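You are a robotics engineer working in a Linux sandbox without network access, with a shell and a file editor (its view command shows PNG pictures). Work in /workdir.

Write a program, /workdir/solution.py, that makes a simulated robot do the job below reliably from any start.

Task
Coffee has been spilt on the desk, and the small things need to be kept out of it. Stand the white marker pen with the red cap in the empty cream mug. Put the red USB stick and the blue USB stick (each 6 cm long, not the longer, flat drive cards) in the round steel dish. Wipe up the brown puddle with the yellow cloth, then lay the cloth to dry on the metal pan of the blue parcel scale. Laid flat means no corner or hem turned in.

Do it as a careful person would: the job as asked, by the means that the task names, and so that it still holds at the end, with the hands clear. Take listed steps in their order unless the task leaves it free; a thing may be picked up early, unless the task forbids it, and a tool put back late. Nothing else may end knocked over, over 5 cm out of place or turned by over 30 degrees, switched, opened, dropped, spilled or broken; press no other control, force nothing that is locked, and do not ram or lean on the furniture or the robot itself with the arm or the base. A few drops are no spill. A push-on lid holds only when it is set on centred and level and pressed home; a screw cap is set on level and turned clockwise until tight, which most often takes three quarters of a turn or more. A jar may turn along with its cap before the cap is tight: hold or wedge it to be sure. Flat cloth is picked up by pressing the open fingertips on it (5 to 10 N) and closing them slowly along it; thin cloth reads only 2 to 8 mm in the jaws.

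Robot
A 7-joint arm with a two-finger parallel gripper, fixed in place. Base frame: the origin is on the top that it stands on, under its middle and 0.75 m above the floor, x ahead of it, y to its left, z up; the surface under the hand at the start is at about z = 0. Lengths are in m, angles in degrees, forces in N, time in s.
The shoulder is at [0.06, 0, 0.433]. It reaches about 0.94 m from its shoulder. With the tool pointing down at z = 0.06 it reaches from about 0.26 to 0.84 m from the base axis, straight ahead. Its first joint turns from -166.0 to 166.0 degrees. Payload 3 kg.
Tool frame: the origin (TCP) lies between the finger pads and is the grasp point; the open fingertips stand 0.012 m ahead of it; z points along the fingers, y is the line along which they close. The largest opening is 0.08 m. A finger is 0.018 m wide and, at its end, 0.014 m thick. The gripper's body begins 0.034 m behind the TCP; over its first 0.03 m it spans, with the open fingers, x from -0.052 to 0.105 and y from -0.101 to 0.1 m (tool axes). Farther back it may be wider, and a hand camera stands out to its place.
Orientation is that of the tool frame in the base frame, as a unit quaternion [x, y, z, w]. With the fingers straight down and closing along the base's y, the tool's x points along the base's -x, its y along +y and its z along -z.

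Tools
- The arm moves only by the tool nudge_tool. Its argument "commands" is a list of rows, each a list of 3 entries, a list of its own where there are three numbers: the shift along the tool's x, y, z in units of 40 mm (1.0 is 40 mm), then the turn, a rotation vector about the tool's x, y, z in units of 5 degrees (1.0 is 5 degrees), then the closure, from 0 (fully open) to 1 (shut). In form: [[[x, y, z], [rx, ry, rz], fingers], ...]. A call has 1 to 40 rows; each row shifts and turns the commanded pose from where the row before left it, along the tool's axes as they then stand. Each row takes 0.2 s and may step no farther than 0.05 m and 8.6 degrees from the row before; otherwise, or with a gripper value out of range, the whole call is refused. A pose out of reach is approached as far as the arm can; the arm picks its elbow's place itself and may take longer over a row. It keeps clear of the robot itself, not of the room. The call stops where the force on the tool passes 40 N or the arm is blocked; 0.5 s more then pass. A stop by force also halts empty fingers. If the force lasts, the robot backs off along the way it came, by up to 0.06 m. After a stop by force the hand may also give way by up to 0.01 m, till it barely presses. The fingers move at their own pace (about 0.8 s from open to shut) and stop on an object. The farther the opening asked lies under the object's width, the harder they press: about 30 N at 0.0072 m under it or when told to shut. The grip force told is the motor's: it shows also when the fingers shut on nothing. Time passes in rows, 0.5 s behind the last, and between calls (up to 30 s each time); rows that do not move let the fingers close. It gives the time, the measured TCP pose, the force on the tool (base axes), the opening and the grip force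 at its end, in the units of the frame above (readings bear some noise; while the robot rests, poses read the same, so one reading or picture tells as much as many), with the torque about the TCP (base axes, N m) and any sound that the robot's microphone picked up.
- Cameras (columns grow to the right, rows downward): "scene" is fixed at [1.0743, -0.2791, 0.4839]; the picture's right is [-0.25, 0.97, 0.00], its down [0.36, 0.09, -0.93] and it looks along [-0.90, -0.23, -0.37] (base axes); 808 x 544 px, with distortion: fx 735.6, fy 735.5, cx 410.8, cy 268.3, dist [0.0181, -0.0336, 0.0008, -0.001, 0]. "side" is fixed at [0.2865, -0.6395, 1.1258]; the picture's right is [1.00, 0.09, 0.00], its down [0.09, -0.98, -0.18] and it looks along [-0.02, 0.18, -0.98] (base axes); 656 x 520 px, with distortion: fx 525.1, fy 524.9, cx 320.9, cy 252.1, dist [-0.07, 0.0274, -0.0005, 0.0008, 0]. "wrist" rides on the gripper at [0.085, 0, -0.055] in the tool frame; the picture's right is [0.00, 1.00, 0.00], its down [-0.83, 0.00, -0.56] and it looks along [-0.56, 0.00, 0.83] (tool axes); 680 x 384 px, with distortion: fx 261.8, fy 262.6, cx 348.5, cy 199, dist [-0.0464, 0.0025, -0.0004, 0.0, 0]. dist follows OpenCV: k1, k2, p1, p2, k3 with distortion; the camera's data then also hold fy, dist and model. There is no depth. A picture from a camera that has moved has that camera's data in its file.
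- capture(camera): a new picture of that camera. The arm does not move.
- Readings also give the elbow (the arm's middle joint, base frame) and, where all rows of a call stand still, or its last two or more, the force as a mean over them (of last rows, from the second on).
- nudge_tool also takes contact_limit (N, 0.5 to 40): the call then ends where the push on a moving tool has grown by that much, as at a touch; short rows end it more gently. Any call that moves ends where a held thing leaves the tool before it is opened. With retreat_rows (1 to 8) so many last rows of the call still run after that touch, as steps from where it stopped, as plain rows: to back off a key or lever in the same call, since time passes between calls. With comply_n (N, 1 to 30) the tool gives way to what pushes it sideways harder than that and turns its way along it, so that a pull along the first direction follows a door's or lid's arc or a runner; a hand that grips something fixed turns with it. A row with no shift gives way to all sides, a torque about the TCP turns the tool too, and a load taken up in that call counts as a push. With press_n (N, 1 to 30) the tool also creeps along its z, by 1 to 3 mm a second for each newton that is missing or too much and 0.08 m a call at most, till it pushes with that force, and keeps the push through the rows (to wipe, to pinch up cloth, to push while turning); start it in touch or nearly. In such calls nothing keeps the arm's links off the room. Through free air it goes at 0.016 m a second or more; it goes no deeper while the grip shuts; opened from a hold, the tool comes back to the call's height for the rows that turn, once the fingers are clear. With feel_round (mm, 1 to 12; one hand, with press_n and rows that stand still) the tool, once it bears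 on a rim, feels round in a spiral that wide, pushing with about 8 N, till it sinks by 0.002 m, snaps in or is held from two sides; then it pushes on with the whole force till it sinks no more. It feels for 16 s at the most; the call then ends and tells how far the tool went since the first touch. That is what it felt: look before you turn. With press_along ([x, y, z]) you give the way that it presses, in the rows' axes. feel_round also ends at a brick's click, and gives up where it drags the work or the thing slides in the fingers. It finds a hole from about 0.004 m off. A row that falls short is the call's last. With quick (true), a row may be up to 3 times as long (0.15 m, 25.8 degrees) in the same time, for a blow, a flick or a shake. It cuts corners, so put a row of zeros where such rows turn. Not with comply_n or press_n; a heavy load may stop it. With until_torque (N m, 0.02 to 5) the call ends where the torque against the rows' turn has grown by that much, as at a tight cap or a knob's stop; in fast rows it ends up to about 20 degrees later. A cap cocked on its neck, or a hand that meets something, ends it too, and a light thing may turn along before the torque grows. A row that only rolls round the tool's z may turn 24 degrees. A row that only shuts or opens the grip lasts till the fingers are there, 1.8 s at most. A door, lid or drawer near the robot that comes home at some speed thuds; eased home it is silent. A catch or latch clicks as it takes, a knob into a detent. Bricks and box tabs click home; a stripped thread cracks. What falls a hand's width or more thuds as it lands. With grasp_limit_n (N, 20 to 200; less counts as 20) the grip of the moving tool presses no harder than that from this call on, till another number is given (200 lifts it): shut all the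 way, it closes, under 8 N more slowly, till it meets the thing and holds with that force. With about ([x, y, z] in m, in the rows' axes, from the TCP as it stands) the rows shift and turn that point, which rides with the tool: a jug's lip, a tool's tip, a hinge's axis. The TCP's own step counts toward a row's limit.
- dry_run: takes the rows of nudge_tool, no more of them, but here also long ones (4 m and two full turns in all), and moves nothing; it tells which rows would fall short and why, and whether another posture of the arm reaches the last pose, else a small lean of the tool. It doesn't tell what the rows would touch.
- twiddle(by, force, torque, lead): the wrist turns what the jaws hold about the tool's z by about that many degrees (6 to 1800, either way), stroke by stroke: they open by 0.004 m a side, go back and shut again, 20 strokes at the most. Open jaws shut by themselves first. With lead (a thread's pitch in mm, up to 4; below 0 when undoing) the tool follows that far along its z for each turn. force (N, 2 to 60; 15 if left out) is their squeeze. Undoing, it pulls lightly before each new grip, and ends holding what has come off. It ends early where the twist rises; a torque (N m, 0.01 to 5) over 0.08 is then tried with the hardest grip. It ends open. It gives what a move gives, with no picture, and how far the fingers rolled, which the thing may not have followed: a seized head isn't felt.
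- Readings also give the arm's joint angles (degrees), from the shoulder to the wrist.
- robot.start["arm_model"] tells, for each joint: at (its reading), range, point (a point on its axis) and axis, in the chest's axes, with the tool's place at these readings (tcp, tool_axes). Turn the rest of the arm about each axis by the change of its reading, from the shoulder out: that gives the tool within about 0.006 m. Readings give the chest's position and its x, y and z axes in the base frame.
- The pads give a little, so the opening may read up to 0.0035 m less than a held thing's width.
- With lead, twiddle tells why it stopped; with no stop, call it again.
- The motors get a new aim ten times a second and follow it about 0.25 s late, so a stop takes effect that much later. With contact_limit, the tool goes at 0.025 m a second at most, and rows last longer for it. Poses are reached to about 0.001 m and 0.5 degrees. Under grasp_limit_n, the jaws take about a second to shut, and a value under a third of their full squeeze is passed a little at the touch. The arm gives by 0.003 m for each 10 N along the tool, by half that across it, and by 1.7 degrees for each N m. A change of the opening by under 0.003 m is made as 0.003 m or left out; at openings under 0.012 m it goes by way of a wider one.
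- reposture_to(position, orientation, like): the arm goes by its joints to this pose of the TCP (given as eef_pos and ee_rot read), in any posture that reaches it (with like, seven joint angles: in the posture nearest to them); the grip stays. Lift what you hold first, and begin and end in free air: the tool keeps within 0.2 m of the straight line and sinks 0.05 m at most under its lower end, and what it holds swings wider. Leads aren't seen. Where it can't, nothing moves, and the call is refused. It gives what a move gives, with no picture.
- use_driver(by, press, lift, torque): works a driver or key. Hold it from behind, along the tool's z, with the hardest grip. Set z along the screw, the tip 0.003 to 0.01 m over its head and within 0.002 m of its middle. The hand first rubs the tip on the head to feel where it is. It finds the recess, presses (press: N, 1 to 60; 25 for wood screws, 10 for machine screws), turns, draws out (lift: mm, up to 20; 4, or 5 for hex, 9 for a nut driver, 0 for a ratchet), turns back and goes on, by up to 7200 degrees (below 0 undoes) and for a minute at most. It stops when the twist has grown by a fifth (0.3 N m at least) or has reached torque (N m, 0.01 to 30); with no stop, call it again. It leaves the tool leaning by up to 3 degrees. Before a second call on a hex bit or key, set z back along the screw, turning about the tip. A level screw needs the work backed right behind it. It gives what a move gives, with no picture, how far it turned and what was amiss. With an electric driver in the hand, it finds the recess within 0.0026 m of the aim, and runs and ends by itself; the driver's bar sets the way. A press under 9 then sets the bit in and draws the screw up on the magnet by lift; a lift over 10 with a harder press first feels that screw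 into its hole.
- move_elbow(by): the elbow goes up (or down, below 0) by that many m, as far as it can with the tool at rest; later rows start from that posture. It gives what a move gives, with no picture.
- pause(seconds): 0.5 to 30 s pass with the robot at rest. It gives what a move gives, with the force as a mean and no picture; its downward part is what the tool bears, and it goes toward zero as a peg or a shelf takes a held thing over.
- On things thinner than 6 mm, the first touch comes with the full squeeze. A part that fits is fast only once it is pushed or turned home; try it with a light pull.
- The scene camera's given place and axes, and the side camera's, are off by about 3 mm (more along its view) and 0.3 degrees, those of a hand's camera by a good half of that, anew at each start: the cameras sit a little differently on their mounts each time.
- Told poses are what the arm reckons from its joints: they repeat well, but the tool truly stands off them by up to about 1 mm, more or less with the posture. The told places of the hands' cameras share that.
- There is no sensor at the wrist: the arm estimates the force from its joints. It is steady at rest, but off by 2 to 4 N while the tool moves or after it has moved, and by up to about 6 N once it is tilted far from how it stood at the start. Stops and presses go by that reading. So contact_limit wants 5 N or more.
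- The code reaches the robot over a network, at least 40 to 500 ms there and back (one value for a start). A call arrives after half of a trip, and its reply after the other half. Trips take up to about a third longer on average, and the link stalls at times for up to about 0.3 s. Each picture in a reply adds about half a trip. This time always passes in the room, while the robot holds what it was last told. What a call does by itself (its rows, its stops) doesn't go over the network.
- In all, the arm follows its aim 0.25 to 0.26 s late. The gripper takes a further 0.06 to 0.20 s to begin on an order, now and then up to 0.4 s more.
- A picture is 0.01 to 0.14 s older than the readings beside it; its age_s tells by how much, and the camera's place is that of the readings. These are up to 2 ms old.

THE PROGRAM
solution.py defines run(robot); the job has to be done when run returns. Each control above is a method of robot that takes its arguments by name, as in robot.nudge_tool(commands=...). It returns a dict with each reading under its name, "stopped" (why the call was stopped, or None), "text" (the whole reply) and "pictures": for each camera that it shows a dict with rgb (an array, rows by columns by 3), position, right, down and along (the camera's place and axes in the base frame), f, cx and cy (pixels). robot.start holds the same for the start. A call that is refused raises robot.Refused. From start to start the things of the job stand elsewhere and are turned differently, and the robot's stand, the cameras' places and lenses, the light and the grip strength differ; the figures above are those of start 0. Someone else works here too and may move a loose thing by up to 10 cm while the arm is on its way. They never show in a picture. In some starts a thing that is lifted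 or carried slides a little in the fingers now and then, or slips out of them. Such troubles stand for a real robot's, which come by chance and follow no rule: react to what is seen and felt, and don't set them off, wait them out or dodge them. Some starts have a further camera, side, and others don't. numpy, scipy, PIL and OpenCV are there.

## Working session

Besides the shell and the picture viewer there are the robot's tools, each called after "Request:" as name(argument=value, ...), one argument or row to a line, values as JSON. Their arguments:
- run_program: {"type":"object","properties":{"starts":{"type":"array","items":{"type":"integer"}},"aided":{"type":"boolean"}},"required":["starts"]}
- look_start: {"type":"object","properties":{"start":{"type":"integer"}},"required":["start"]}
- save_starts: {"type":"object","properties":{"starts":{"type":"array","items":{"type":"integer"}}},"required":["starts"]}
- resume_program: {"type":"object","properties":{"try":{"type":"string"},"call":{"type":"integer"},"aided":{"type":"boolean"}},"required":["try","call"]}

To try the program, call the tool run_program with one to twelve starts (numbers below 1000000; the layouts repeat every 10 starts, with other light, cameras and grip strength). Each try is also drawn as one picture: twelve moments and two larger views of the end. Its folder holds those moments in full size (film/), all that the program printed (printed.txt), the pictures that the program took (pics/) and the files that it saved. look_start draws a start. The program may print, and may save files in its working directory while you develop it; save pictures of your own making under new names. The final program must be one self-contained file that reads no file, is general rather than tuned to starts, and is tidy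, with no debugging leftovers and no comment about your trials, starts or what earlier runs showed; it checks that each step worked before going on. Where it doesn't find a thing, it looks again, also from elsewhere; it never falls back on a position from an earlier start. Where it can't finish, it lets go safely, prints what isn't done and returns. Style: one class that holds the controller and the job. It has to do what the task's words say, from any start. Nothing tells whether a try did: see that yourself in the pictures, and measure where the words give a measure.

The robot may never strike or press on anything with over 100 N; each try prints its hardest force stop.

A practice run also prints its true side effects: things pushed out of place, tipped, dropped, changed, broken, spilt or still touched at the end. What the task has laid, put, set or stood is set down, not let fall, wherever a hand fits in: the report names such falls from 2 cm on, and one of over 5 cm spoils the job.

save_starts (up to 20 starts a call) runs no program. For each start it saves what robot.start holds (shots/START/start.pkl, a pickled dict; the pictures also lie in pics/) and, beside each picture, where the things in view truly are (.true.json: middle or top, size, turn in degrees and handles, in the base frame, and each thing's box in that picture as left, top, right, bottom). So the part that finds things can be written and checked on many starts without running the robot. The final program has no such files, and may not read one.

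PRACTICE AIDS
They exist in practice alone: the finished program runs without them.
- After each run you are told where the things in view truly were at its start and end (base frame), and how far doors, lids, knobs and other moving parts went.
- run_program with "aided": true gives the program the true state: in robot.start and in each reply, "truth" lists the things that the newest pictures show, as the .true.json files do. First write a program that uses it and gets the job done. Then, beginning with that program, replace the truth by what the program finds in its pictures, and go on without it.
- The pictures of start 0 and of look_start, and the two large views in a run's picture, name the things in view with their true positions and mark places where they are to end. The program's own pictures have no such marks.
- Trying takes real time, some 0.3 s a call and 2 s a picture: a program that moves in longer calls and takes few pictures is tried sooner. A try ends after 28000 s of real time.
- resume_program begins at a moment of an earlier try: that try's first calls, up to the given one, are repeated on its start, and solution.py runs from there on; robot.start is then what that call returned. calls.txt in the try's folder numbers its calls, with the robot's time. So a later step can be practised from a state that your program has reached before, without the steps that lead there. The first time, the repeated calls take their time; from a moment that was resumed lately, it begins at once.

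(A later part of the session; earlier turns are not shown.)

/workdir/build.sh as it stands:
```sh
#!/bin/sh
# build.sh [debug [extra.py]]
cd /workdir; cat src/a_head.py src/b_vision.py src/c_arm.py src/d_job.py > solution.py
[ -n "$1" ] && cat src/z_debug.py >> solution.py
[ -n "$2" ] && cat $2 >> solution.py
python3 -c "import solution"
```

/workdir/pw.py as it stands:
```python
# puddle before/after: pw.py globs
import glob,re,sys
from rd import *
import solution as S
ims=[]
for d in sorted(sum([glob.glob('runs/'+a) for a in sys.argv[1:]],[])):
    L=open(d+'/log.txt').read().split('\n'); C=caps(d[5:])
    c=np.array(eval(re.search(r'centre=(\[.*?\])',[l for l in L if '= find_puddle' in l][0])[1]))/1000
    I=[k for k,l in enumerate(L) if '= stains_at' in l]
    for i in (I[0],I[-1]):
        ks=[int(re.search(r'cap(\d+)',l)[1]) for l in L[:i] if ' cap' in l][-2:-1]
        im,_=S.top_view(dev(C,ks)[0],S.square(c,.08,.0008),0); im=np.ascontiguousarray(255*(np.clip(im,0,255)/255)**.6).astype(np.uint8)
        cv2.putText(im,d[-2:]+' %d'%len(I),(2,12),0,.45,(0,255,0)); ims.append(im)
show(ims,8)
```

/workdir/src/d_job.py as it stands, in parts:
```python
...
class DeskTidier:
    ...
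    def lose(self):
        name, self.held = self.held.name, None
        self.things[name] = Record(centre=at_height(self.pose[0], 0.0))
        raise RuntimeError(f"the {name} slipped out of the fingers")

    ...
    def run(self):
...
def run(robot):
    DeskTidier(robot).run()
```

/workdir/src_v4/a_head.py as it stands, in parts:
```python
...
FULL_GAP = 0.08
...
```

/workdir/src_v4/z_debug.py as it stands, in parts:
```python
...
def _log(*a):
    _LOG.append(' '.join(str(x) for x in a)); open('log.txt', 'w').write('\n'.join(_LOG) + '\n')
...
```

View /workdir/v/a.png

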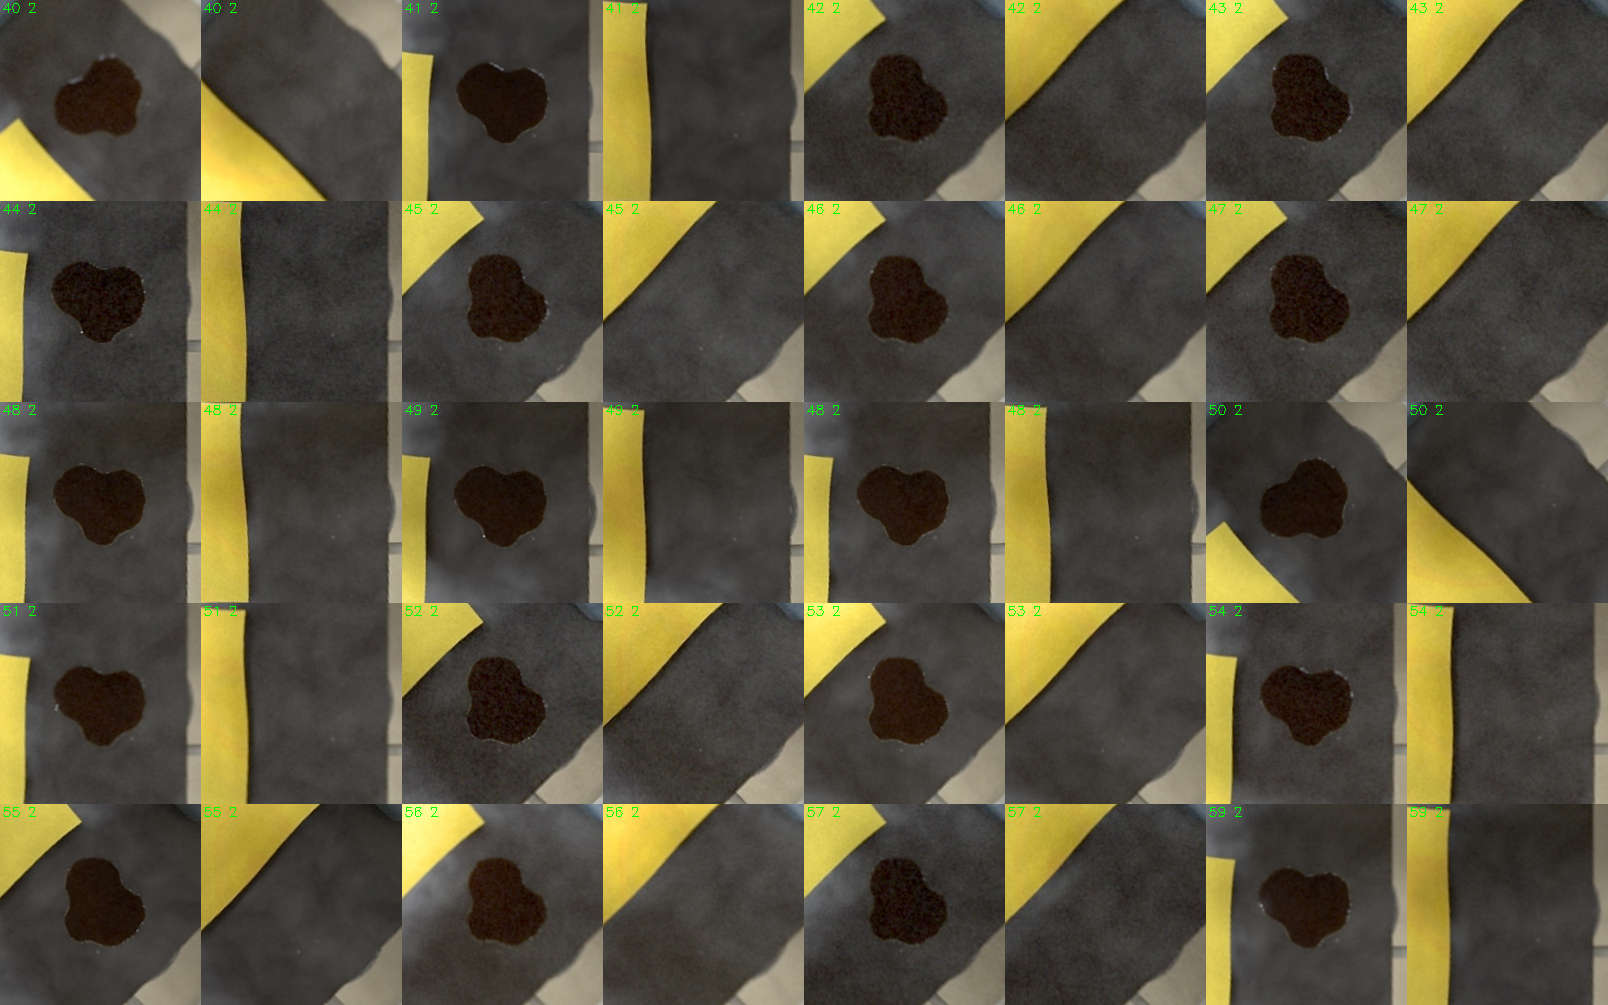

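```bash
cd /workdir && ./build.sh && cp solution.py sol_v1.py
```

```text
(no output)
```

Request:
run_program(
  starts=[60,61,62,63,64,65,66,67,68,69],
)

```text
start 60: the program ran to its end; ended at 436 s after 297 calls; force stops 0; side effects: none; picture: runs/019_start60/film.png
truly, at the start (base frame, m): marker pen middle [0.156, -0.171, 0.009], turned -15.0 degrees; mug top [0.262, -0.445, 0.007], turned -135.0 degrees; usb stick middle [0.235, -0.576, 0.005], turned -125.0 degrees; dish top [0.156, -0.367, 0.014], turned -138.0 degrees; usb stick middle [0.115, -0.699, 0.005], turned -168.0 degrees; yellow microfibre cloth middle [0.456, -0.46, 0.003], its own corners [[0.57, -0.452, 0.003], [0.451, -0.35, 0.006], [0.346, -0.467, 0.003], [0.465, -0.569, 0.005]], 100% lying open; parcel scale pan top [0.317, -0.687, 0.032], turned 135.0 degrees; paste pot lid middle [-0.099, -0.41, 0.023], turned 135.0 degrees; thermal paste pot middle [-0.099, -0.41, 0.012], turned 135.0 degrees; rescue disc middle [-0.177, -0.488, 0.063], turned 135.0 degrees; spare memory module middle [-0.011, -0.279, 0.002], turned 116.0 degrees; test key middle [-0.214, -0.243, 0.036], slid to -0.0 (shut 0.0, open 0.002); returned memory module middle [0.049, -0.311, 0.002], turned 149.0 degrees; memory tester middle [-0.212, -0.283, 0.02], turned 135.0 degrees; paste spreader middle [-0.11, -0.209, 0.004], turned 119.0 degrees; backup disc middle [-0.196, -0.507, 0.063], turned 135.0 degrees
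truly, at the end (base frame, m): marker pen middle [0.247, -0.442, 0.073], turned 166.0 degrees; mug top [0.262, -0.445, 0.007], turned -135.0 degrees; usb stick middle [0.139, -0.385, 0.019], turned -61.0 degrees; dish top [0.156, -0.367, 0.014], turned -138.0 degrees; usb stick middle [0.179, -0.365, 0.019], turned -90.0 degrees; yellow microfibre cloth middle [0.314, -0.69, 0.035], its own corners [[0.315, -0.576, 0.035], [0.204, -0.687, 0.037], [0.313, -0.799, 0.035], [0.423, -0.687, 0.037]], 100% lying open; parcel scale pan top [0.317, -0.687, 0.032], turned 135.0 degrees; scale pan middle [0.316, -0.688, 0.03], slid to -0.0 (shut 0.0, open 0.004); parcel scale middle [0.332, -0.672, 0.011], turned 135.0 degrees; scale tare key middle [0.346, -0.57, 0.024], slid to -0.0 (shut 0.0, open 0.002); mug middle [0.249, -0.458, 0.048], turned -135.0 degrees; bud pot lid middle [0.202, -0.937, 0.081], turned 135.0 degrees; cotton bud middle [0.212, -0.923, 0.04], turned -38.0 degrees; cotton bud middle [0.199, -0.92, 0.04], turned 7.0 degrees; cotton bud middle [0.219, -0.935, 0.04], turned -83.0 degrees; cotton bud middle [0.188, -0.926, 0.04], turned 52.0 degrees
truly, parts that move: test key slides from 0 (shut) to 2 (open) mm: -0 at the start, -0 to -0 on the way, -0 at the end; scale tare key slides from 0 (shut) to 2 (open) mm: -0 at the start, -0 to -0 on the way, -0 at the end; scale pan slides from 0 (shut) to 4 (open) mm: -0 at the start, -0 to 0.4 on the way, -0 at the end; spray head slides from 0 (shut) to 5 (open) mm: 0 at the start, 0 to 0 on the way, 0 at the end; top pedestal drawer slides from 0 (shut) to 455 (open) mm: 0 at the start, 0 to 0 on the way, 0 at the end
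Trouble: the blue stick is not where it was.
The job is done.

start 61: the program ran to its end; ended at 308 s after 279 calls; force stops 0; side effects: none; picture: runs/019_start61/film.png
truly, at the start (base frame, m): marker pen middle [0.274, 0.112, 0.009], turned 3.0 degrees; mug top [0.542, -0.151, 0.007], turned 165.0 degrees; usb stick middle [0.499, -0.253, 0.005], turned 152.0 degrees; dish top [0.37, -0.21, 0.014], turned 180.0 degrees; usb stick middle [0.552, -0.404, 0.005], turned 13.0 degrees; yellow microfibre cloth middle [0.648, -0.004, 0.003], its own corners [[0.723, 0.083, 0.003], [0.566, 0.071, 0.006], [0.575, -0.086, 0.003], [0.732, -0.074, 0.005]], 100% lying open; parcel scale pan top [0.71, -0.262, 0.032], turned 180.0 degrees; mug middle [0.525, -0.147, 0.048], turned 165.0 degrees; steel parts dish middle [0.37, -0.21, 0.021], turned 180.0 degrees; spray head middle [0.47, -0.51, 0.124], slid to 0.0 (shut 0.0, open 0.005); spare heat sink middle [0.35, -0.37, 0.016], turned 180.0 degrees; blue microfibre cloth middle [0.317, -0.482, 0.603], its own corners [[0.374, -0.429, 0.603], [0.269, -0.429, 0.606], [0.261, -0.533, 0.603], [0.366, -0.534, 0.604]], 100% lying open; returned memory module middle [0.255, -0.185, 0.002], turned -166.0 degrees; scale tare key middle [0.648, -0.158, 0.024], slid to -0.0 (shut 0.0, open 0.002); paper note middle [0.655, -0.433, 0.601], its own corners [[0.687, -0.39, 0.6], [0.612, -0.401, 0.6], [0.622, -0.476, 0.6], [0.698, -0.466, 0.6]], 100% lying open; paste pot lid middle [0.22, -0.36, 0.023], turned 180.0 degrees
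truly, at the end (base frame, m): marker pen middle [0.542, -0.169, 0.073], turned -84.0 degrees; mug top [0.542, -0.151, 0.007], turned 165.0 degrees; usb stick middle [0.382, -0.189, 0.019], turned 136.0 degrees; dish top [0.37, -0.21, 0.014], turned 180.0 degrees; usb stick middle [0.358, -0.227, 0.019], turned -45.0 degrees; yellow microfibre cloth middle [0.708, -0.265, 0.035], its own corners [[0.627, -0.185, 0.035], [0.628, -0.342, 0.037], [0.785, -0.342, 0.035], [0.782, -0.185, 0.036]], 100% lying open; parcel scale pan top [0.71, -0.262, 0.032], turned 180.0 degrees; scale pan middle [0.71, -0.263, 0.03], slid to -0.0 (shut 0.0, open 0.004); parcel scale middle [0.71, -0.24, 0.011], turned 180.0 degrees; scale tare key middle [0.648, -0.158, 0.024], slid to -0.0 (shut 0.0, open 0.002); mug middle [0.525, -0.147, 0.048], turned 165.0 degrees; bud pot lid middle [0.805, -0.52, 0.081], turned 180.0 degrees; cotton bud middle [0.803, -0.503, 0.04], turned 7.0 degrees; cotton bud middle [0.791, -0.51, 0.04], turned 52.0 degrees; cotton bud middle [0.816, -0.507, 0.04], turned -38.0 degrees; cotton bud middle [0.788, -0.522, 0.04], turned 97.0 degrees
truly, parts that move: spray head slides from 0 (shut) to 5 (open) mm: 0 at the start, 0 to 0 on the way, 0 at the end; scale tare key slides from 0 (shut) to 2 (open) mm: -0 at the start, -0 to -0 on the way, -0 at the end; scale pan slides from 0 (shut) to 4 (open) mm: -0 at the start, -0 to 0.6 on the way, -0 at the end; top pedestal drawer slides from 0 (shut) to 455 (open) mm: 0 at the start, 0 to 0 on the way, 0 at the end
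The job is done.

start 62: the program ran to its end; ended at 316 s after 277 calls; force stops 0; side effects: none; picture: runs/019_start62/film.png
truly, at the start (base frame, m): marker pen middle [0.25, 0.299, 0.009], turned -33.0 degrees; mug top [0.41, 0.226, 0.007], turned -45.0 degrees; usb stick middle [0.27, 0.157, 0.005], turned -156.0 degrees; dish top [0.375, 0.078, 0.014], turned -135.0 degrees; usb stick middle [0.556, 0.009, 0.005], turned -2.0 degrees; yellow microfibre cloth middle [0.425, 0.42, 0.003], its own corners [[0.417, 0.535, 0.003], [0.314, 0.415, 0.006], [0.431, 0.311, 0.003], [0.534, 0.43, 0.005]], 100% lying open; parcel scale pan top [0.652, 0.282, 0.032], turned -135.0 degrees; mug middle [0.423, 0.214, 0.048], turned -45.0 degrees; scale tare key middle [0.535, 0.311, 0.024], slid to -0.0 (shut 0.0, open 0.002); steel parts dish middle [0.375, 0.078, 0.021], turned -135.0 degrees; scale pan middle [0.652, 0.281, 0.03], slid to -0.0 (shut 0.0, open 0.004); parcel scale middle [0.636, 0.297, 0.011], turned -135.0 degrees; returned memory module middle [0.276, 0.014, 0.002], turned -121.0 degrees
truly, at the end (base frame, m): marker pen middle [0.404, 0.211, 0.072], turned 56.0 degrees; mug top [0.41, 0.226, 0.007], turned -45.0 degrees; usb stick middle [0.349, 0.082, 0.019], turned -135.0 degrees; dish top [0.375, 0.078, 0.014], turned -135.0 degrees; usb stick middle [0.393, 0.074, 0.019], turned 75.0 degrees; yellow microfibre cloth middle [0.659, 0.279, 0.035], its own corners [[0.546, 0.281, 0.035], [0.656, 0.168, 0.037], [0.767, 0.278, 0.035], [0.656, 0.389, 0.036]], 100% lying open; parcel scale pan top [0.652, 0.282, 0.032], turned -135.0 degrees; scale pan middle [0.652, 0.281, 0.03], slid to -0.0 (shut 0.0, open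 0.004); parcel scale middle [0.636, 0.297, 0.011], turned -135.0 degrees; scale tare key middle [0.535, 0.311, 0.024], slid to -0.0 (shut 0.0, open 0.002); mug middle [0.423, 0.214, 0.048], turned -45.0 degrees; bud pot lid middle [0.902, 0.166, 0.081], turned -135.0 degrees; cotton bud middle [0.888, 0.177, 0.04], turned 52.0 degrees; cotton bud middle [0.884, 0.164, 0.04], turned 97.0 degrees; cotton bud middle [0.9, 0.184, 0.04], turned 7.0 degrees; cotton bud middle [0.891, 0.153, 0.04], turned 142.0 degrees
truly, parts that move: scale tare key slides from 0 (shut) to 2 (open) mm: -0 at the start, -0 to -0 on the way, -0 at the end; scale pan slides from 0 (shut) to 4 (open) mm: -0 at the start, -0 to 0.7 on the way, -0 at the end; spray head slides from 0 (shut) to 5 (open) mm: 0 at the start, 0 to 0 on the way, 0 at the end
The job is done.

start 63: the program ran to its end; ended at 354 s after 264 calls; force stops 0; side effects: none; picture: runs/019_start63/film.png
truly, at the start (base frame, m): marker pen middle [0.198, 0.267, 0.009], turned -111.0 degrees; mug top [0.389, 0.211, 0.007], turned -146.0 degrees; usb stick middle [0.595, 0.236, 0.005], turned 157.0 degrees; dish top [0.484, 0.091, 0.014], turned 45.0 degrees; usb stick middle [0.657, 0.12, 0.005], turned -89.0 degrees; yellow microfibre cloth middle [0.496, 0.42, 0.003], its own corners [[0.488, 0.535, 0.003], [0.385, 0.415, 0.006], [0.502, 0.311, 0.003], [0.605, 0.43, 0.005]], 100% lying open; parcel scale pan top [0.723, 0.282, 0.032], turned -135.0 degrees; mug middle [0.374, 0.201, 0.048], turned -146.0 degrees; scale tare key middle [0.605, 0.311, 0.024], slid to -0.0 (shut 0.0, open 0.002); steel parts dish middle [0.484, 0.091, 0.021], turned 45.0 degrees; returned memory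 module middle [0.346, 0.014, 0.002], turned -121.0 degrees
truly, at the end (base frame, m): marker pen middle [0.372, 0.209, 0.073], turned 0.0 degrees; mug top [0.389, 0.211, 0.007], turned -146.0 degrees; usb stick middle [0.474, 0.069, 0.019], turned -178.0 degrees; dish top [0.484, 0.091, 0.014], turned 45.0 degrees; usb stick middle [0.502, 0.111, 0.019], turned -31.0 degrees; yellow microfibre cloth middle [0.722, 0.279, 0.035], its own corners [[0.609, 0.285, 0.035], [0.714, 0.169, 0.037], [0.83, 0.273, 0.035], [0.723, 0.388, 0.036]], 100% lying open; parcel scale pan top [0.723, 0.282, 0.032], turned -135.0 degrees; scale pan middle [0.723, 0.281, 0.03], slid to -0.0 (shut 0.0, open 0.004); parcel scale middle [0.707, 0.297, 0.011], turned -135.0 degrees; scale tare key middle [0.605, 0.311, 0.024], slid to -0.0 (shut 0.0, open 0.002); bud pot lid middle [0.972, 0.166, 0.081], turned -135.0 degrees; cotton bud middle [0.959, 0.177, 0.04], turned 52.0 degrees; cotton bud middle [0.955, 0.164, 0.04], turned 97.0 degrees; cotton bud middle [0.97, 0.184, 0.04], turned 7.0 degrees; cotton bud middle [0.962, 0.153, 0.04], turned 142.0 degrees; cotton bud pot middle [0.972, 0.166, 0.041], turned -135.0 degrees
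truly, parts that move: scale tare key slides from 0 (shut) to 2 (open) mm: -0 at the start, -0 to -0 on the way, -0 at the end; scale pan slides from 0 (shut) to 4 (open) mm: -0 at the start, -0 to 0.6 on the way, -0 at the end; spray head slides from 0 (shut) to 5 (open) mm: 0 at the start, 0 to 0 on the way, 0 at the end
The job is done.

start 64: the program ran to its end; ended at 378 s after 303 calls; force stops 0; side effects: none; picture: runs/019_start64/film.png
truly, at the start (base frame, m): marker pen middle [0.264, 0.051, 0.009], turned 5.0 degrees; mug top [0.48, 0.089, 0.007], turned 157.0 degrees; usb stick middle [0.492, -0.216, 0.005], turned -140.0 degrees; dish top [0.37, -0.21, 0.014], turned 180.0 degrees; usb stick middle [0.725, -0.416, 0.005], turned -104.0 degrees; yellow microfibre cloth middle [0.648, -0.004, 0.003], its own corners [[0.723, 0.083, 0.003], [0.566, 0.071, 0.006], [0.575, -0.086, 0.003], [0.732, -0.074, 0.005]], 100% lying open; parcel scale pan top [0.71, -0.262, 0.032], turned 180.0 degrees; mug middle [0.464, 0.096, 0.048], turned 157.0 degrees; scale tare key middle [0.648, -0.158, 0.024], slid to -0.0 (shut 0.0, open 0.002)
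truly, at the end (base frame, m): marker pen middle [0.472, 0.105, 0.073], turned 114.0 degrees; mug top [0.48, 0.089, 0.007], turned 157.0 degrees; usb stick middle [0.352, -0.195, 0.019], turned -150.0 degrees; dish top [0.37, -0.21, 0.014], turned 180.0 degrees; usb stick middle [0.375, -0.236, 0.019], turned -150.0 degrees; yellow microfibre cloth middle [0.711, -0.264, 0.035], its own corners [[0.63, -0.184, 0.035], [0.632, -0.341, 0.037], [0.789, -0.341, 0.035], [0.786, -0.184, 0.036]], 100% lying open; parcel scale pan top [0.71, -0.262, 0.032], turned 180.0 degrees; scale pan middle [0.71, -0.263, 0.03], slid to -0.0 (shut 0.0, open 0.004); parcel scale middle [0.71, -0.24, 0.011], turned 180.0 degrees; scale tare key middle [0.648, -0.158, 0.024], slid to -0.0 (shut 0.0, open 0.002); bud pot lid middle [0.805, -0.52, 0.081], turned 180.0 degrees; cotton bud middle [0.803, -0.503, 0.04], turned 7.0 degrees; cotton bud middle [0.791, -0.51, 0.04], turned 52.0 degrees; cotton bud middle [0.816, -0.507, 0.04], turned -38.0 degrees; cotton bud middle [0.788, -0.522, 0.04], turned 97.0 degrees; cotton bud pot middle [0.805, -0.52, 0.041], turned 180.0 degrees
truly, parts that move: scale tare key slides from 0 (shut) to 2 (open) mm: -0 at the start, -0 to -0 on the way, -0 at the end; scale pan slides from 0 (shut) to 4 (open) mm: -0 at the start, -0 to 0.5 on the way, -0 at the end; spray head slides from 0 (shut) to 5 (open) mm: 0 at the start, 0 to 0 on the way, 0 at the end; top pedestal drawer slides from 0 (shut) to 455 (open) mm: 0 at the start, 0 to 0 on the way, 0 at the end
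The job is done.

start 65: the program ran to its end; ended at 384 s after 264 calls; force stops 0; side effects: none; picture: runs/019_start65/film.png
truly, at the start (base frame, m): marker pen middle [0.266, 0.177, 0.009], turned -171.0 degrees; mug top [0.514, 0.121, 0.007], turned -45.0 degrees; usb stick middle [0.366, 0.156, 0.005], turned -141.0 degrees; dish top [0.41, 0.043, 0.014], turned -135.0 degrees; usb stick middle [0.724, -0.006, 0.005], turned -111.0 degrees; yellow microfibre cloth middle [0.46, 0.385, 0.003], its own corners [[0.452, 0.499, 0.003], [0.35, 0.38, 0.006], [0.467, 0.276, 0.003], [0.569, 0.395, 0.005]], 100% lying open; parcel scale pan top [0.687, 0.246, 0.032], turned -135.0 degrees; scale tare key middle [0.57, 0.276, 0.024], slid to -0.0 (shut 0.0, open 0.002); mug middle [0.527, 0.108, 0.048], turned -45.0 degrees
truly, at the end (base frame, m): marker pen middle [0.529, 0.113, 0.072], turned 152.0 degrees; mug top [0.514, 0.121, 0.007], turned -45.0 degrees; usb stick middle [0.429, 0.025, 0.019], turned -105.0 degrees; dish top [0.41, 0.043, 0.014], turned -135.0 degrees; usb stick middle [0.39, 0.051, 0.019], turned 45.0 degrees; yellow microfibre cloth middle [0.69, 0.242, 0.035], its own corners [[0.577, 0.244, 0.035], [0.687, 0.132, 0.037], [0.798, 0.241, 0.035], [0.685, 0.35, 0.037]], 100% lying open; parcel scale pan top [0.687, 0.246, 0.032], turned -135.0 degrees; scale pan middle [0.688, 0.246, 0.03], slid to -0.0 (shut 0.0, open 0.004); parcel scale middle [0.672, 0.262, 0.011], turned -135.0 degrees; scale tare key middle [0.57, 0.276, 0.024], slid to -0.0 (shut 0.0, open 0.002); mug middle [0.527, 0.108, 0.048], turned -45.0 degrees; bud pot lid middle [0.937, 0.131, 0.081], turned -135.0 degrees; cotton bud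 middle [0.923, 0.142, 0.04], turned 52.0 degrees; cotton bud middle [0.92, 0.129, 0.04], turned 97.0 degrees; cotton bud middle [0.935, 0.148, 0.04], turned 7.0 degrees; cotton bud middle [0.926, 0.117, 0.04], turned 142.0 degrees
truly, parts that move: scale tare key slides from 0 (shut) to 2 (open) mm: -0 at the start, -0 to -0 on the way, -0 at the end; scale pan slides from 0 (shut) to 4 (open) mm: -0 at the start, -0 to 0.5 on the way, -0 at the end; spray head slides from 0 (shut) to 5 (open) mm: 0 at the start, 0 to 0 on the way, 0 at the end; top pedestal drawer slides from 0 (shut) to 455 (open) mm: 0 at the start, 0 to 0 on the way, 0 at the end
The job is done.

start 66: the program ran to its end; ended at 405 s after 278 calls; force stops 0; side effects: none; picture: runs/019_start66/film.png
truly, at the start (base frame, m): marker pen middle [0.209, 0.242, 0.009], turned 84.0 degrees; mug top [0.41, 0.226, 0.007], turned -45.0 degrees; usb stick middle [0.51, 0.131, 0.005], turned -87.0 degrees; dish top [0.375, 0.078, 0.014], turned -135.0 degrees; usb stick middle [0.716, 0.067, 0.005], turned 4.0 degrees; yellow microfibre cloth middle [0.425, 0.42, 0.003], its own corners [[0.417, 0.535, 0.003], [0.314, 0.415, 0.006], [0.431, 0.311, 0.003], [0.534, 0.43, 0.005]], 100% lying open; parcel scale pan top [0.652, 0.282, 0.032], turned -135.0 degrees; rescue disc middle [0.452, -0.212, 0.063], turned -135.0 degrees; backup disc middle [0.472, -0.232, 0.063], turned -135.0 degrees; drivers disc middle [0.492, -0.251, 0.063], turned -135.0 degrees; paste pot lid middle [0.375, -0.134, 0.023], turned -135.0 degrees; thermal paste pot middle [0.375, -0.134, 0.012], turned -135.0 degrees; spray head middle [0.658, -0.064, 0.124], slid to 0.0 (shut 0.0,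 open 0.005); green precision screwdriver middle [0.585, -0.175, 0.068], turned 175.0 degrees; spare heat sink middle [0.474, -0.049, 0.016], turned -135.0 degrees; disc rack middle [0.474, -0.233, 0.023], turned -135.0 degrees
truly, at the end (base frame, m): marker pen middle [0.405, 0.211, 0.073], turned -106.0 degrees; mug top [0.41, 0.226, 0.007], turned -45.0 degrees; usb stick middle [0.397, 0.084, 0.019], turned -60.0 degrees; dish top [0.375, 0.078, 0.014], turned -135.0 degrees; usb stick middle [0.352, 0.061, 0.019], turned -91.0 degrees; yellow microfibre cloth middle [0.651, 0.28, 0.035], its own corners [[0.538, 0.282, 0.035], [0.647, 0.17, 0.037], [0.758, 0.279, 0.035], [0.648, 0.39, 0.036]], 100% lying open; parcel scale pan top [0.652, 0.282, 0.032], turned -135.0 degrees; scale pan middle [0.652, 0.281, 0.03], slid to -0.0 (shut 0.0, open 0.004); parcel scale middle [0.636, 0.297, 0.011], turned -135.0 degrees; scale tare key middle [0.535, 0.311, 0.024], slid to -0.0 (shut 0.0, open 0.002); mug middle [0.423, 0.214, 0.048], turned -45.0 degrees; bud pot lid middle [0.902, 0.166, 0.081], turned -135.0 degrees; cotton bud middle [0.888, 0.177, 0.04], turned 52.0 degrees; cotton bud middle [0.884, 0.164, 0.04], turned 97.0 degrees; cotton bud middle [0.9, 0.184, 0.04], turned 7.0 degrees; cotton bud middle [0.891, 0.153, 0.04], turned 142.0 degrees
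truly, parts that move: spray head slides from 0 (shut) to 5 (open) mm: 0 at the start, 0 to 0 on the way, 0 at the end; scale tare key slides from 0 (shut) to 2 (open) mm: -0 at the start, -0 to -0 on the way, -0 at the end; scale pan slides from 0 (shut) to 4 (open) mm: -0 at the start, -0 to 0.4 on the way, -0 at the end; top pedestal drawer slides from 0 (shut) to 455 (open) mm: 0 at the start, 0 to 0 on the way, 0 at the end
The job is done.

start 67: the program ran to its end; ended at 320 s after 265 calls; force stops 0; side effects: none; picture: runs/019_start67/film.png
truly, at the start (base frame, m): marker pen middle [0.309, 0.302, 0.009], turned 129.0 degrees; mug top [0.467, 0.171, 0.007], turned -40.0 degrees; usb stick middle [0.56, 0.075, 0.005], turned 28.0 degrees; dish top [0.332, 0.106, 0.014], turned 134.0 degrees; usb stick middle [0.792, -0.032, 0.005], turned -98.0 degrees; yellow microfibre cloth middle [0.46, 0.385, 0.003], its own corners [[0.452, 0.499, 0.003], [0.35, 0.38, 0.006], [0.467, 0.276, 0.003], [0.569, 0.395, 0.005]], 100% lying open; parcel scale pan top [0.687, 0.246, 0.032], turned -135.0 degrees; scale tare key middle [0.57, 0.276, 0.024], slid to -0.0 (shut 0.0, open 0.002); mug middle [0.481, 0.159, 0.048], turned -40.0 degrees; scale pan middle [0.688, 0.246, 0.03], slid to -0.0 (shut 0.0, open 0.004); parcel scale middle [0.672, 0.262, 0.011], turned -135.0 degrees; steel parts dish middle [0.332, 0.106, 0.021], turned 134.0 degrees
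truly, at the end (base frame, m): marker pen middle [0.452, 0.161, 0.073], turned -147.0 degrees; mug top [0.467, 0.171, 0.007], turned -40.0 degrees; usb stick middle [0.352, 0.119, 0.019], turned -31.0 degrees; dish top [0.332, 0.106, 0.014], turned 134.0 degrees; usb stick middle [0.316, 0.085, 0.019], turned 179.0 degrees; yellow microfibre cloth middle [0.685, 0.245, 0.035], its own corners [[0.572, 0.247, 0.035], [0.681, 0.135, 0.037], [0.794, 0.244, 0.035], [0.682, 0.354, 0.036]], 100% lying open; parcel scale pan top [0.687, 0.246, 0.032], turned -135.0 degrees; scale pan middle [0.688, 0.246, 0.03], slid to -0.0 (shut 0.0, open 0.004); parcel scale middle [0.672, 0.262, 0.011], turned -135.0 degrees; scale tare key middle [0.57, 0.276, 0.024], slid to -0.0 (shut 0.0, open 0.002); mug middle [0.481, 0.159, 0.048], turned -40.0 degrees; bud pot lid middle [0.937, 0.131, 0.081], turned -135.0 degrees; cotton bud middle [0.923, 0.142, 0.04], turned 52.0 degrees; cotton bud middle [0.92, 0.129, 0.04], turned 97.0 degrees; cotton bud middle [0.935, 0.148, 0.04], turned 7.0 degrees; cotton bud middle [0.926, 0.117, 0.04], turned 142.0 degrees
truly, parts that move: scale tare key slides from 0 (shut) to 2 (open) mm: -0 at the start, -0 to -0 on the way, -0 at the end; scale pan slides from 0 (shut) to 4 (open) mm: -0 at the start, -0 to 0.5 on the way, -0 at the end; spray head slides from 0 (shut) to 5 (open) mm: 0 at the start, 0 to 0 on the way, 0 at the end; top pedestal drawer slides from 0 (shut) to 455 (open) mm: 0 at the start, 0 to 0 on the way, 0 at the end
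The job is done.

start 68: the program ran to its end; ended at 336 s after 275 calls; force stops 0; side effects: none; picture: runs/019_start68/film.png
truly, at the start (base frame, m): marker pen middle [0.259, -0.093, 0.009], turned -93.0 degrees; mug top [0.45, -0.18, 0.007], turned -90.0 degrees; usb stick middle [0.513, -0.3, 0.005], turned 27.0 degrees; dish top [0.32, -0.26, 0.014], turned 180.0 degrees; usb stick middle [0.559, -0.541, 0.005], turned 47.0 degrees; yellow microfibre cloth middle [0.598, -0.054, 0.003], its own corners [[0.673, 0.033, 0.003], [0.516, 0.021, 0.006], [0.525, -0.136, 0.003], [0.682, -0.124, 0.005]], 100% lying open; parcel scale pan top [0.66, -0.312, 0.032], turned 180.0 degrees; mug middle [0.45, -0.198, 0.048], turned -90.0 degrees; scale tare key middle [0.598, -0.208, 0.024], slid to -0.0 (shut 0.0, open 0.002); parcel scale middle [0.66, -0.29, 0.011], turned 180.0 degrees; scale pan middle [0.66, -0.313, 0.03], slid to -0.0 (shut 0.0, open 0.004); steel parts dish middle [0.32, -0.26, 0.021], turned 180.0 degrees
truly, at the end (base frame, m): marker pen middle [0.435, -0.169, 0.073], turned -37.0 degrees; mug top [0.45, -0.18, 0.007], turned -90.0 degrees; usb stick middle [0.309, -0.237, 0.019], turned 45.0 degrees; dish top [0.32, -0.26, 0.014], turned 180.0 degrees; usb stick middle [0.337, -0.283, 0.019], turned 15.0 degrees; yellow microfibre cloth middle [0.659, -0.313, 0.035], its own corners [[0.58, -0.231, 0.035], [0.578, -0.388, 0.037], [0.734, -0.391, 0.035], [0.734, -0.234, 0.036]], 100% lying open; parcel scale pan top [0.66, -0.312, 0.032], turned 180.0 degrees; scale pan middle [0.66, -0.313, 0.03], slid to -0.0 (shut 0.0, open 0.004); parcel scale middle [0.66, -0.29, 0.011], turned 180.0 degrees;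 scale tare key middle [0.598, -0.208, 0.024], slid to -0.0 (shut 0.0, open 0.002); mug middle [0.45, -0.198, 0.048], turned -90.0 degrees; bud pot lid middle [0.755, -0.57, 0.081], turned 180.0 degrees; cotton bud middle [0.753, -0.553, 0.04], turned 7.0 degrees; cotton bud middle [0.741, -0.56, 0.04], turned 52.0 degrees; cotton bud middle [0.766, -0.557, 0.04], turned -38.0 degrees; cotton bud middle [0.738, -0.572, 0.04], turned 97.0 degrees
truly, parts that move: scale tare key slides from 0 (shut) to 2 (open) mm: -0 at the start, -0 to -0 on the way, -0 at the end; scale pan slides from 0 (shut) to 4 (open) mm: -0 at the start, -0 to 0.5 on the way, -0 at the end; spray head slides from 0 (shut) to 5 (open) mm: 0 at the start, 0 to 0 on the way, 0 at the end
The job is done.

start 69: the program ran to its end; ended at 324 s after 265 calls; force stops 0; side effects: none; picture: runs/019_start69/film.png
truly, at the start (base frame, m): marker pen middle [0.344, -0.023, 0.009], turned 107.0 degrees; mug top [0.514, -0.239, 0.007], turned -171.0 degrees; usb stick middle [0.443, -0.386, 0.005], turned 46.0 degrees; dish top [0.32, -0.26, 0.014], turned 180.0 degrees; usb stick middle [0.545, -0.577, 0.005], turned -69.0 degrees; yellow microfibre cloth middle [0.598, -0.054, 0.003], its own corners [[0.673, 0.033, 0.003], [0.516, 0.021, 0.006], [0.525, -0.136, 0.003], [0.682, -0.124, 0.005]], 100% lying open; parcel scale pan top [0.66, -0.312, 0.032], turned 180.0 degrees; mug middle [0.496, -0.242, 0.048], turned -171.0 degrees; scale tare key middle [0.598, -0.208, 0.024], slid to -0.0 (shut 0.0, open 0.002)
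truly, at the end (base frame, m): marker pen middle [0.522, -0.222, 0.073], turned -120.0 degrees; mug top [0.514, -0.239, 0.007], turned -171.0 degrees; usb stick middle [0.343, -0.259, 0.019], turned 75.0 degrees; dish top [0.32, -0.26, 0.014], turned 180.0 degrees; usb stick middle [0.292, -0.259, 0.019], turned -135.0 degrees; yellow microfibre cloth middle [0.659, -0.315, 0.035], its own corners [[0.577, -0.237, 0.035], [0.581, -0.394, 0.038], [0.737, -0.389, 0.035], [0.732, -0.233, 0.036]], 100% lying open; parcel scale pan top [0.66, -0.312, 0.032], turned 180.0 degrees; scale pan middle [0.66, -0.313, 0.03], slid to -0.0 (shut 0.0, open 0.004); parcel scale middle [0.66, -0.29, 0.011], turned 180.0 degrees; scale tare key middle [0.598, -0.208, 0.024], slid to -0.0 (shut 0.0, open 0.002); mug middle [0.496, -0.242, 0.048], turned -171.0 degrees; bud pot lid middle [0.755, -0.57, 0.081], turned 180.0 degrees; cotton bud middle [0.753, -0.553, 0.04], turned 7.0 degrees; cotton bud middle [0.741, -0.56, 0.04], turned 52.0 degrees; cotton bud middle [0.766, -0.557, 0.04], turned -38.0 degrees; cotton bud middle [0.738, -0.572, 0.04], turned 97.0 degrees
truly, parts that move: scale tare key slides from 0 (shut) to 2 (open) mm: -0 at the start, -0 to -0 on the way, -0 at the end; scale pan slides from 0 (shut) to 4 (open) mm: -0 at the start, -0 to 0.6 on the way, -0 at the end; spray head slides from 0 (shut) to 5 (open) mm: 0 at the start, 0 to 0 on the way, 0 at the end
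The job is done.
```

```bash
cd /workdir; cat > exp/f1.py <<'E'

import random as _rnd
def _main(job):
    R = _rnd.Random(int(job.robot.start['pictures']['wrist']['f'] * 1000))
    todo = {'marker': 1, 'red stick': 1, 'blue stick': 1, 'cloth': 1}
    send = job.send
    def faulty(rows, **options):
        if job.held and todo.get(job.held.name) and len(rows) > 6 and not options:
            todo[job.held.name] -= 1
            k = max(1, int(round(len(rows) * R.uniform(0.2 if job.held.name == 'cloth' else 0.45, 1.0))))
            _log('INJECT', job.held.name, k, len(rows))
            g = 1 - (job.readings['finger_gap'] + 0.008) / FULL_GAP
            z = [0, 0, 0]
            job.readings = job.robot.nudge_tool(commands=(rows[:k] + [[z, z, g]] * 3)[:40])
            job.readings = job.robot.nudge_tool(commands=[[z, z, g]] * 3)
            job.readings = job.robot.nudge_tool(commands=[[z, z, 1.0]])
            if job.readings['finger_gap'] < job.held.width[0]: job.lose()
            rows = rows[k:]
        return send(rows, **options)
    job.send = faulty
    job.run()
E
./build.sh debug exp/f1.py
```

```text
(no output)
```

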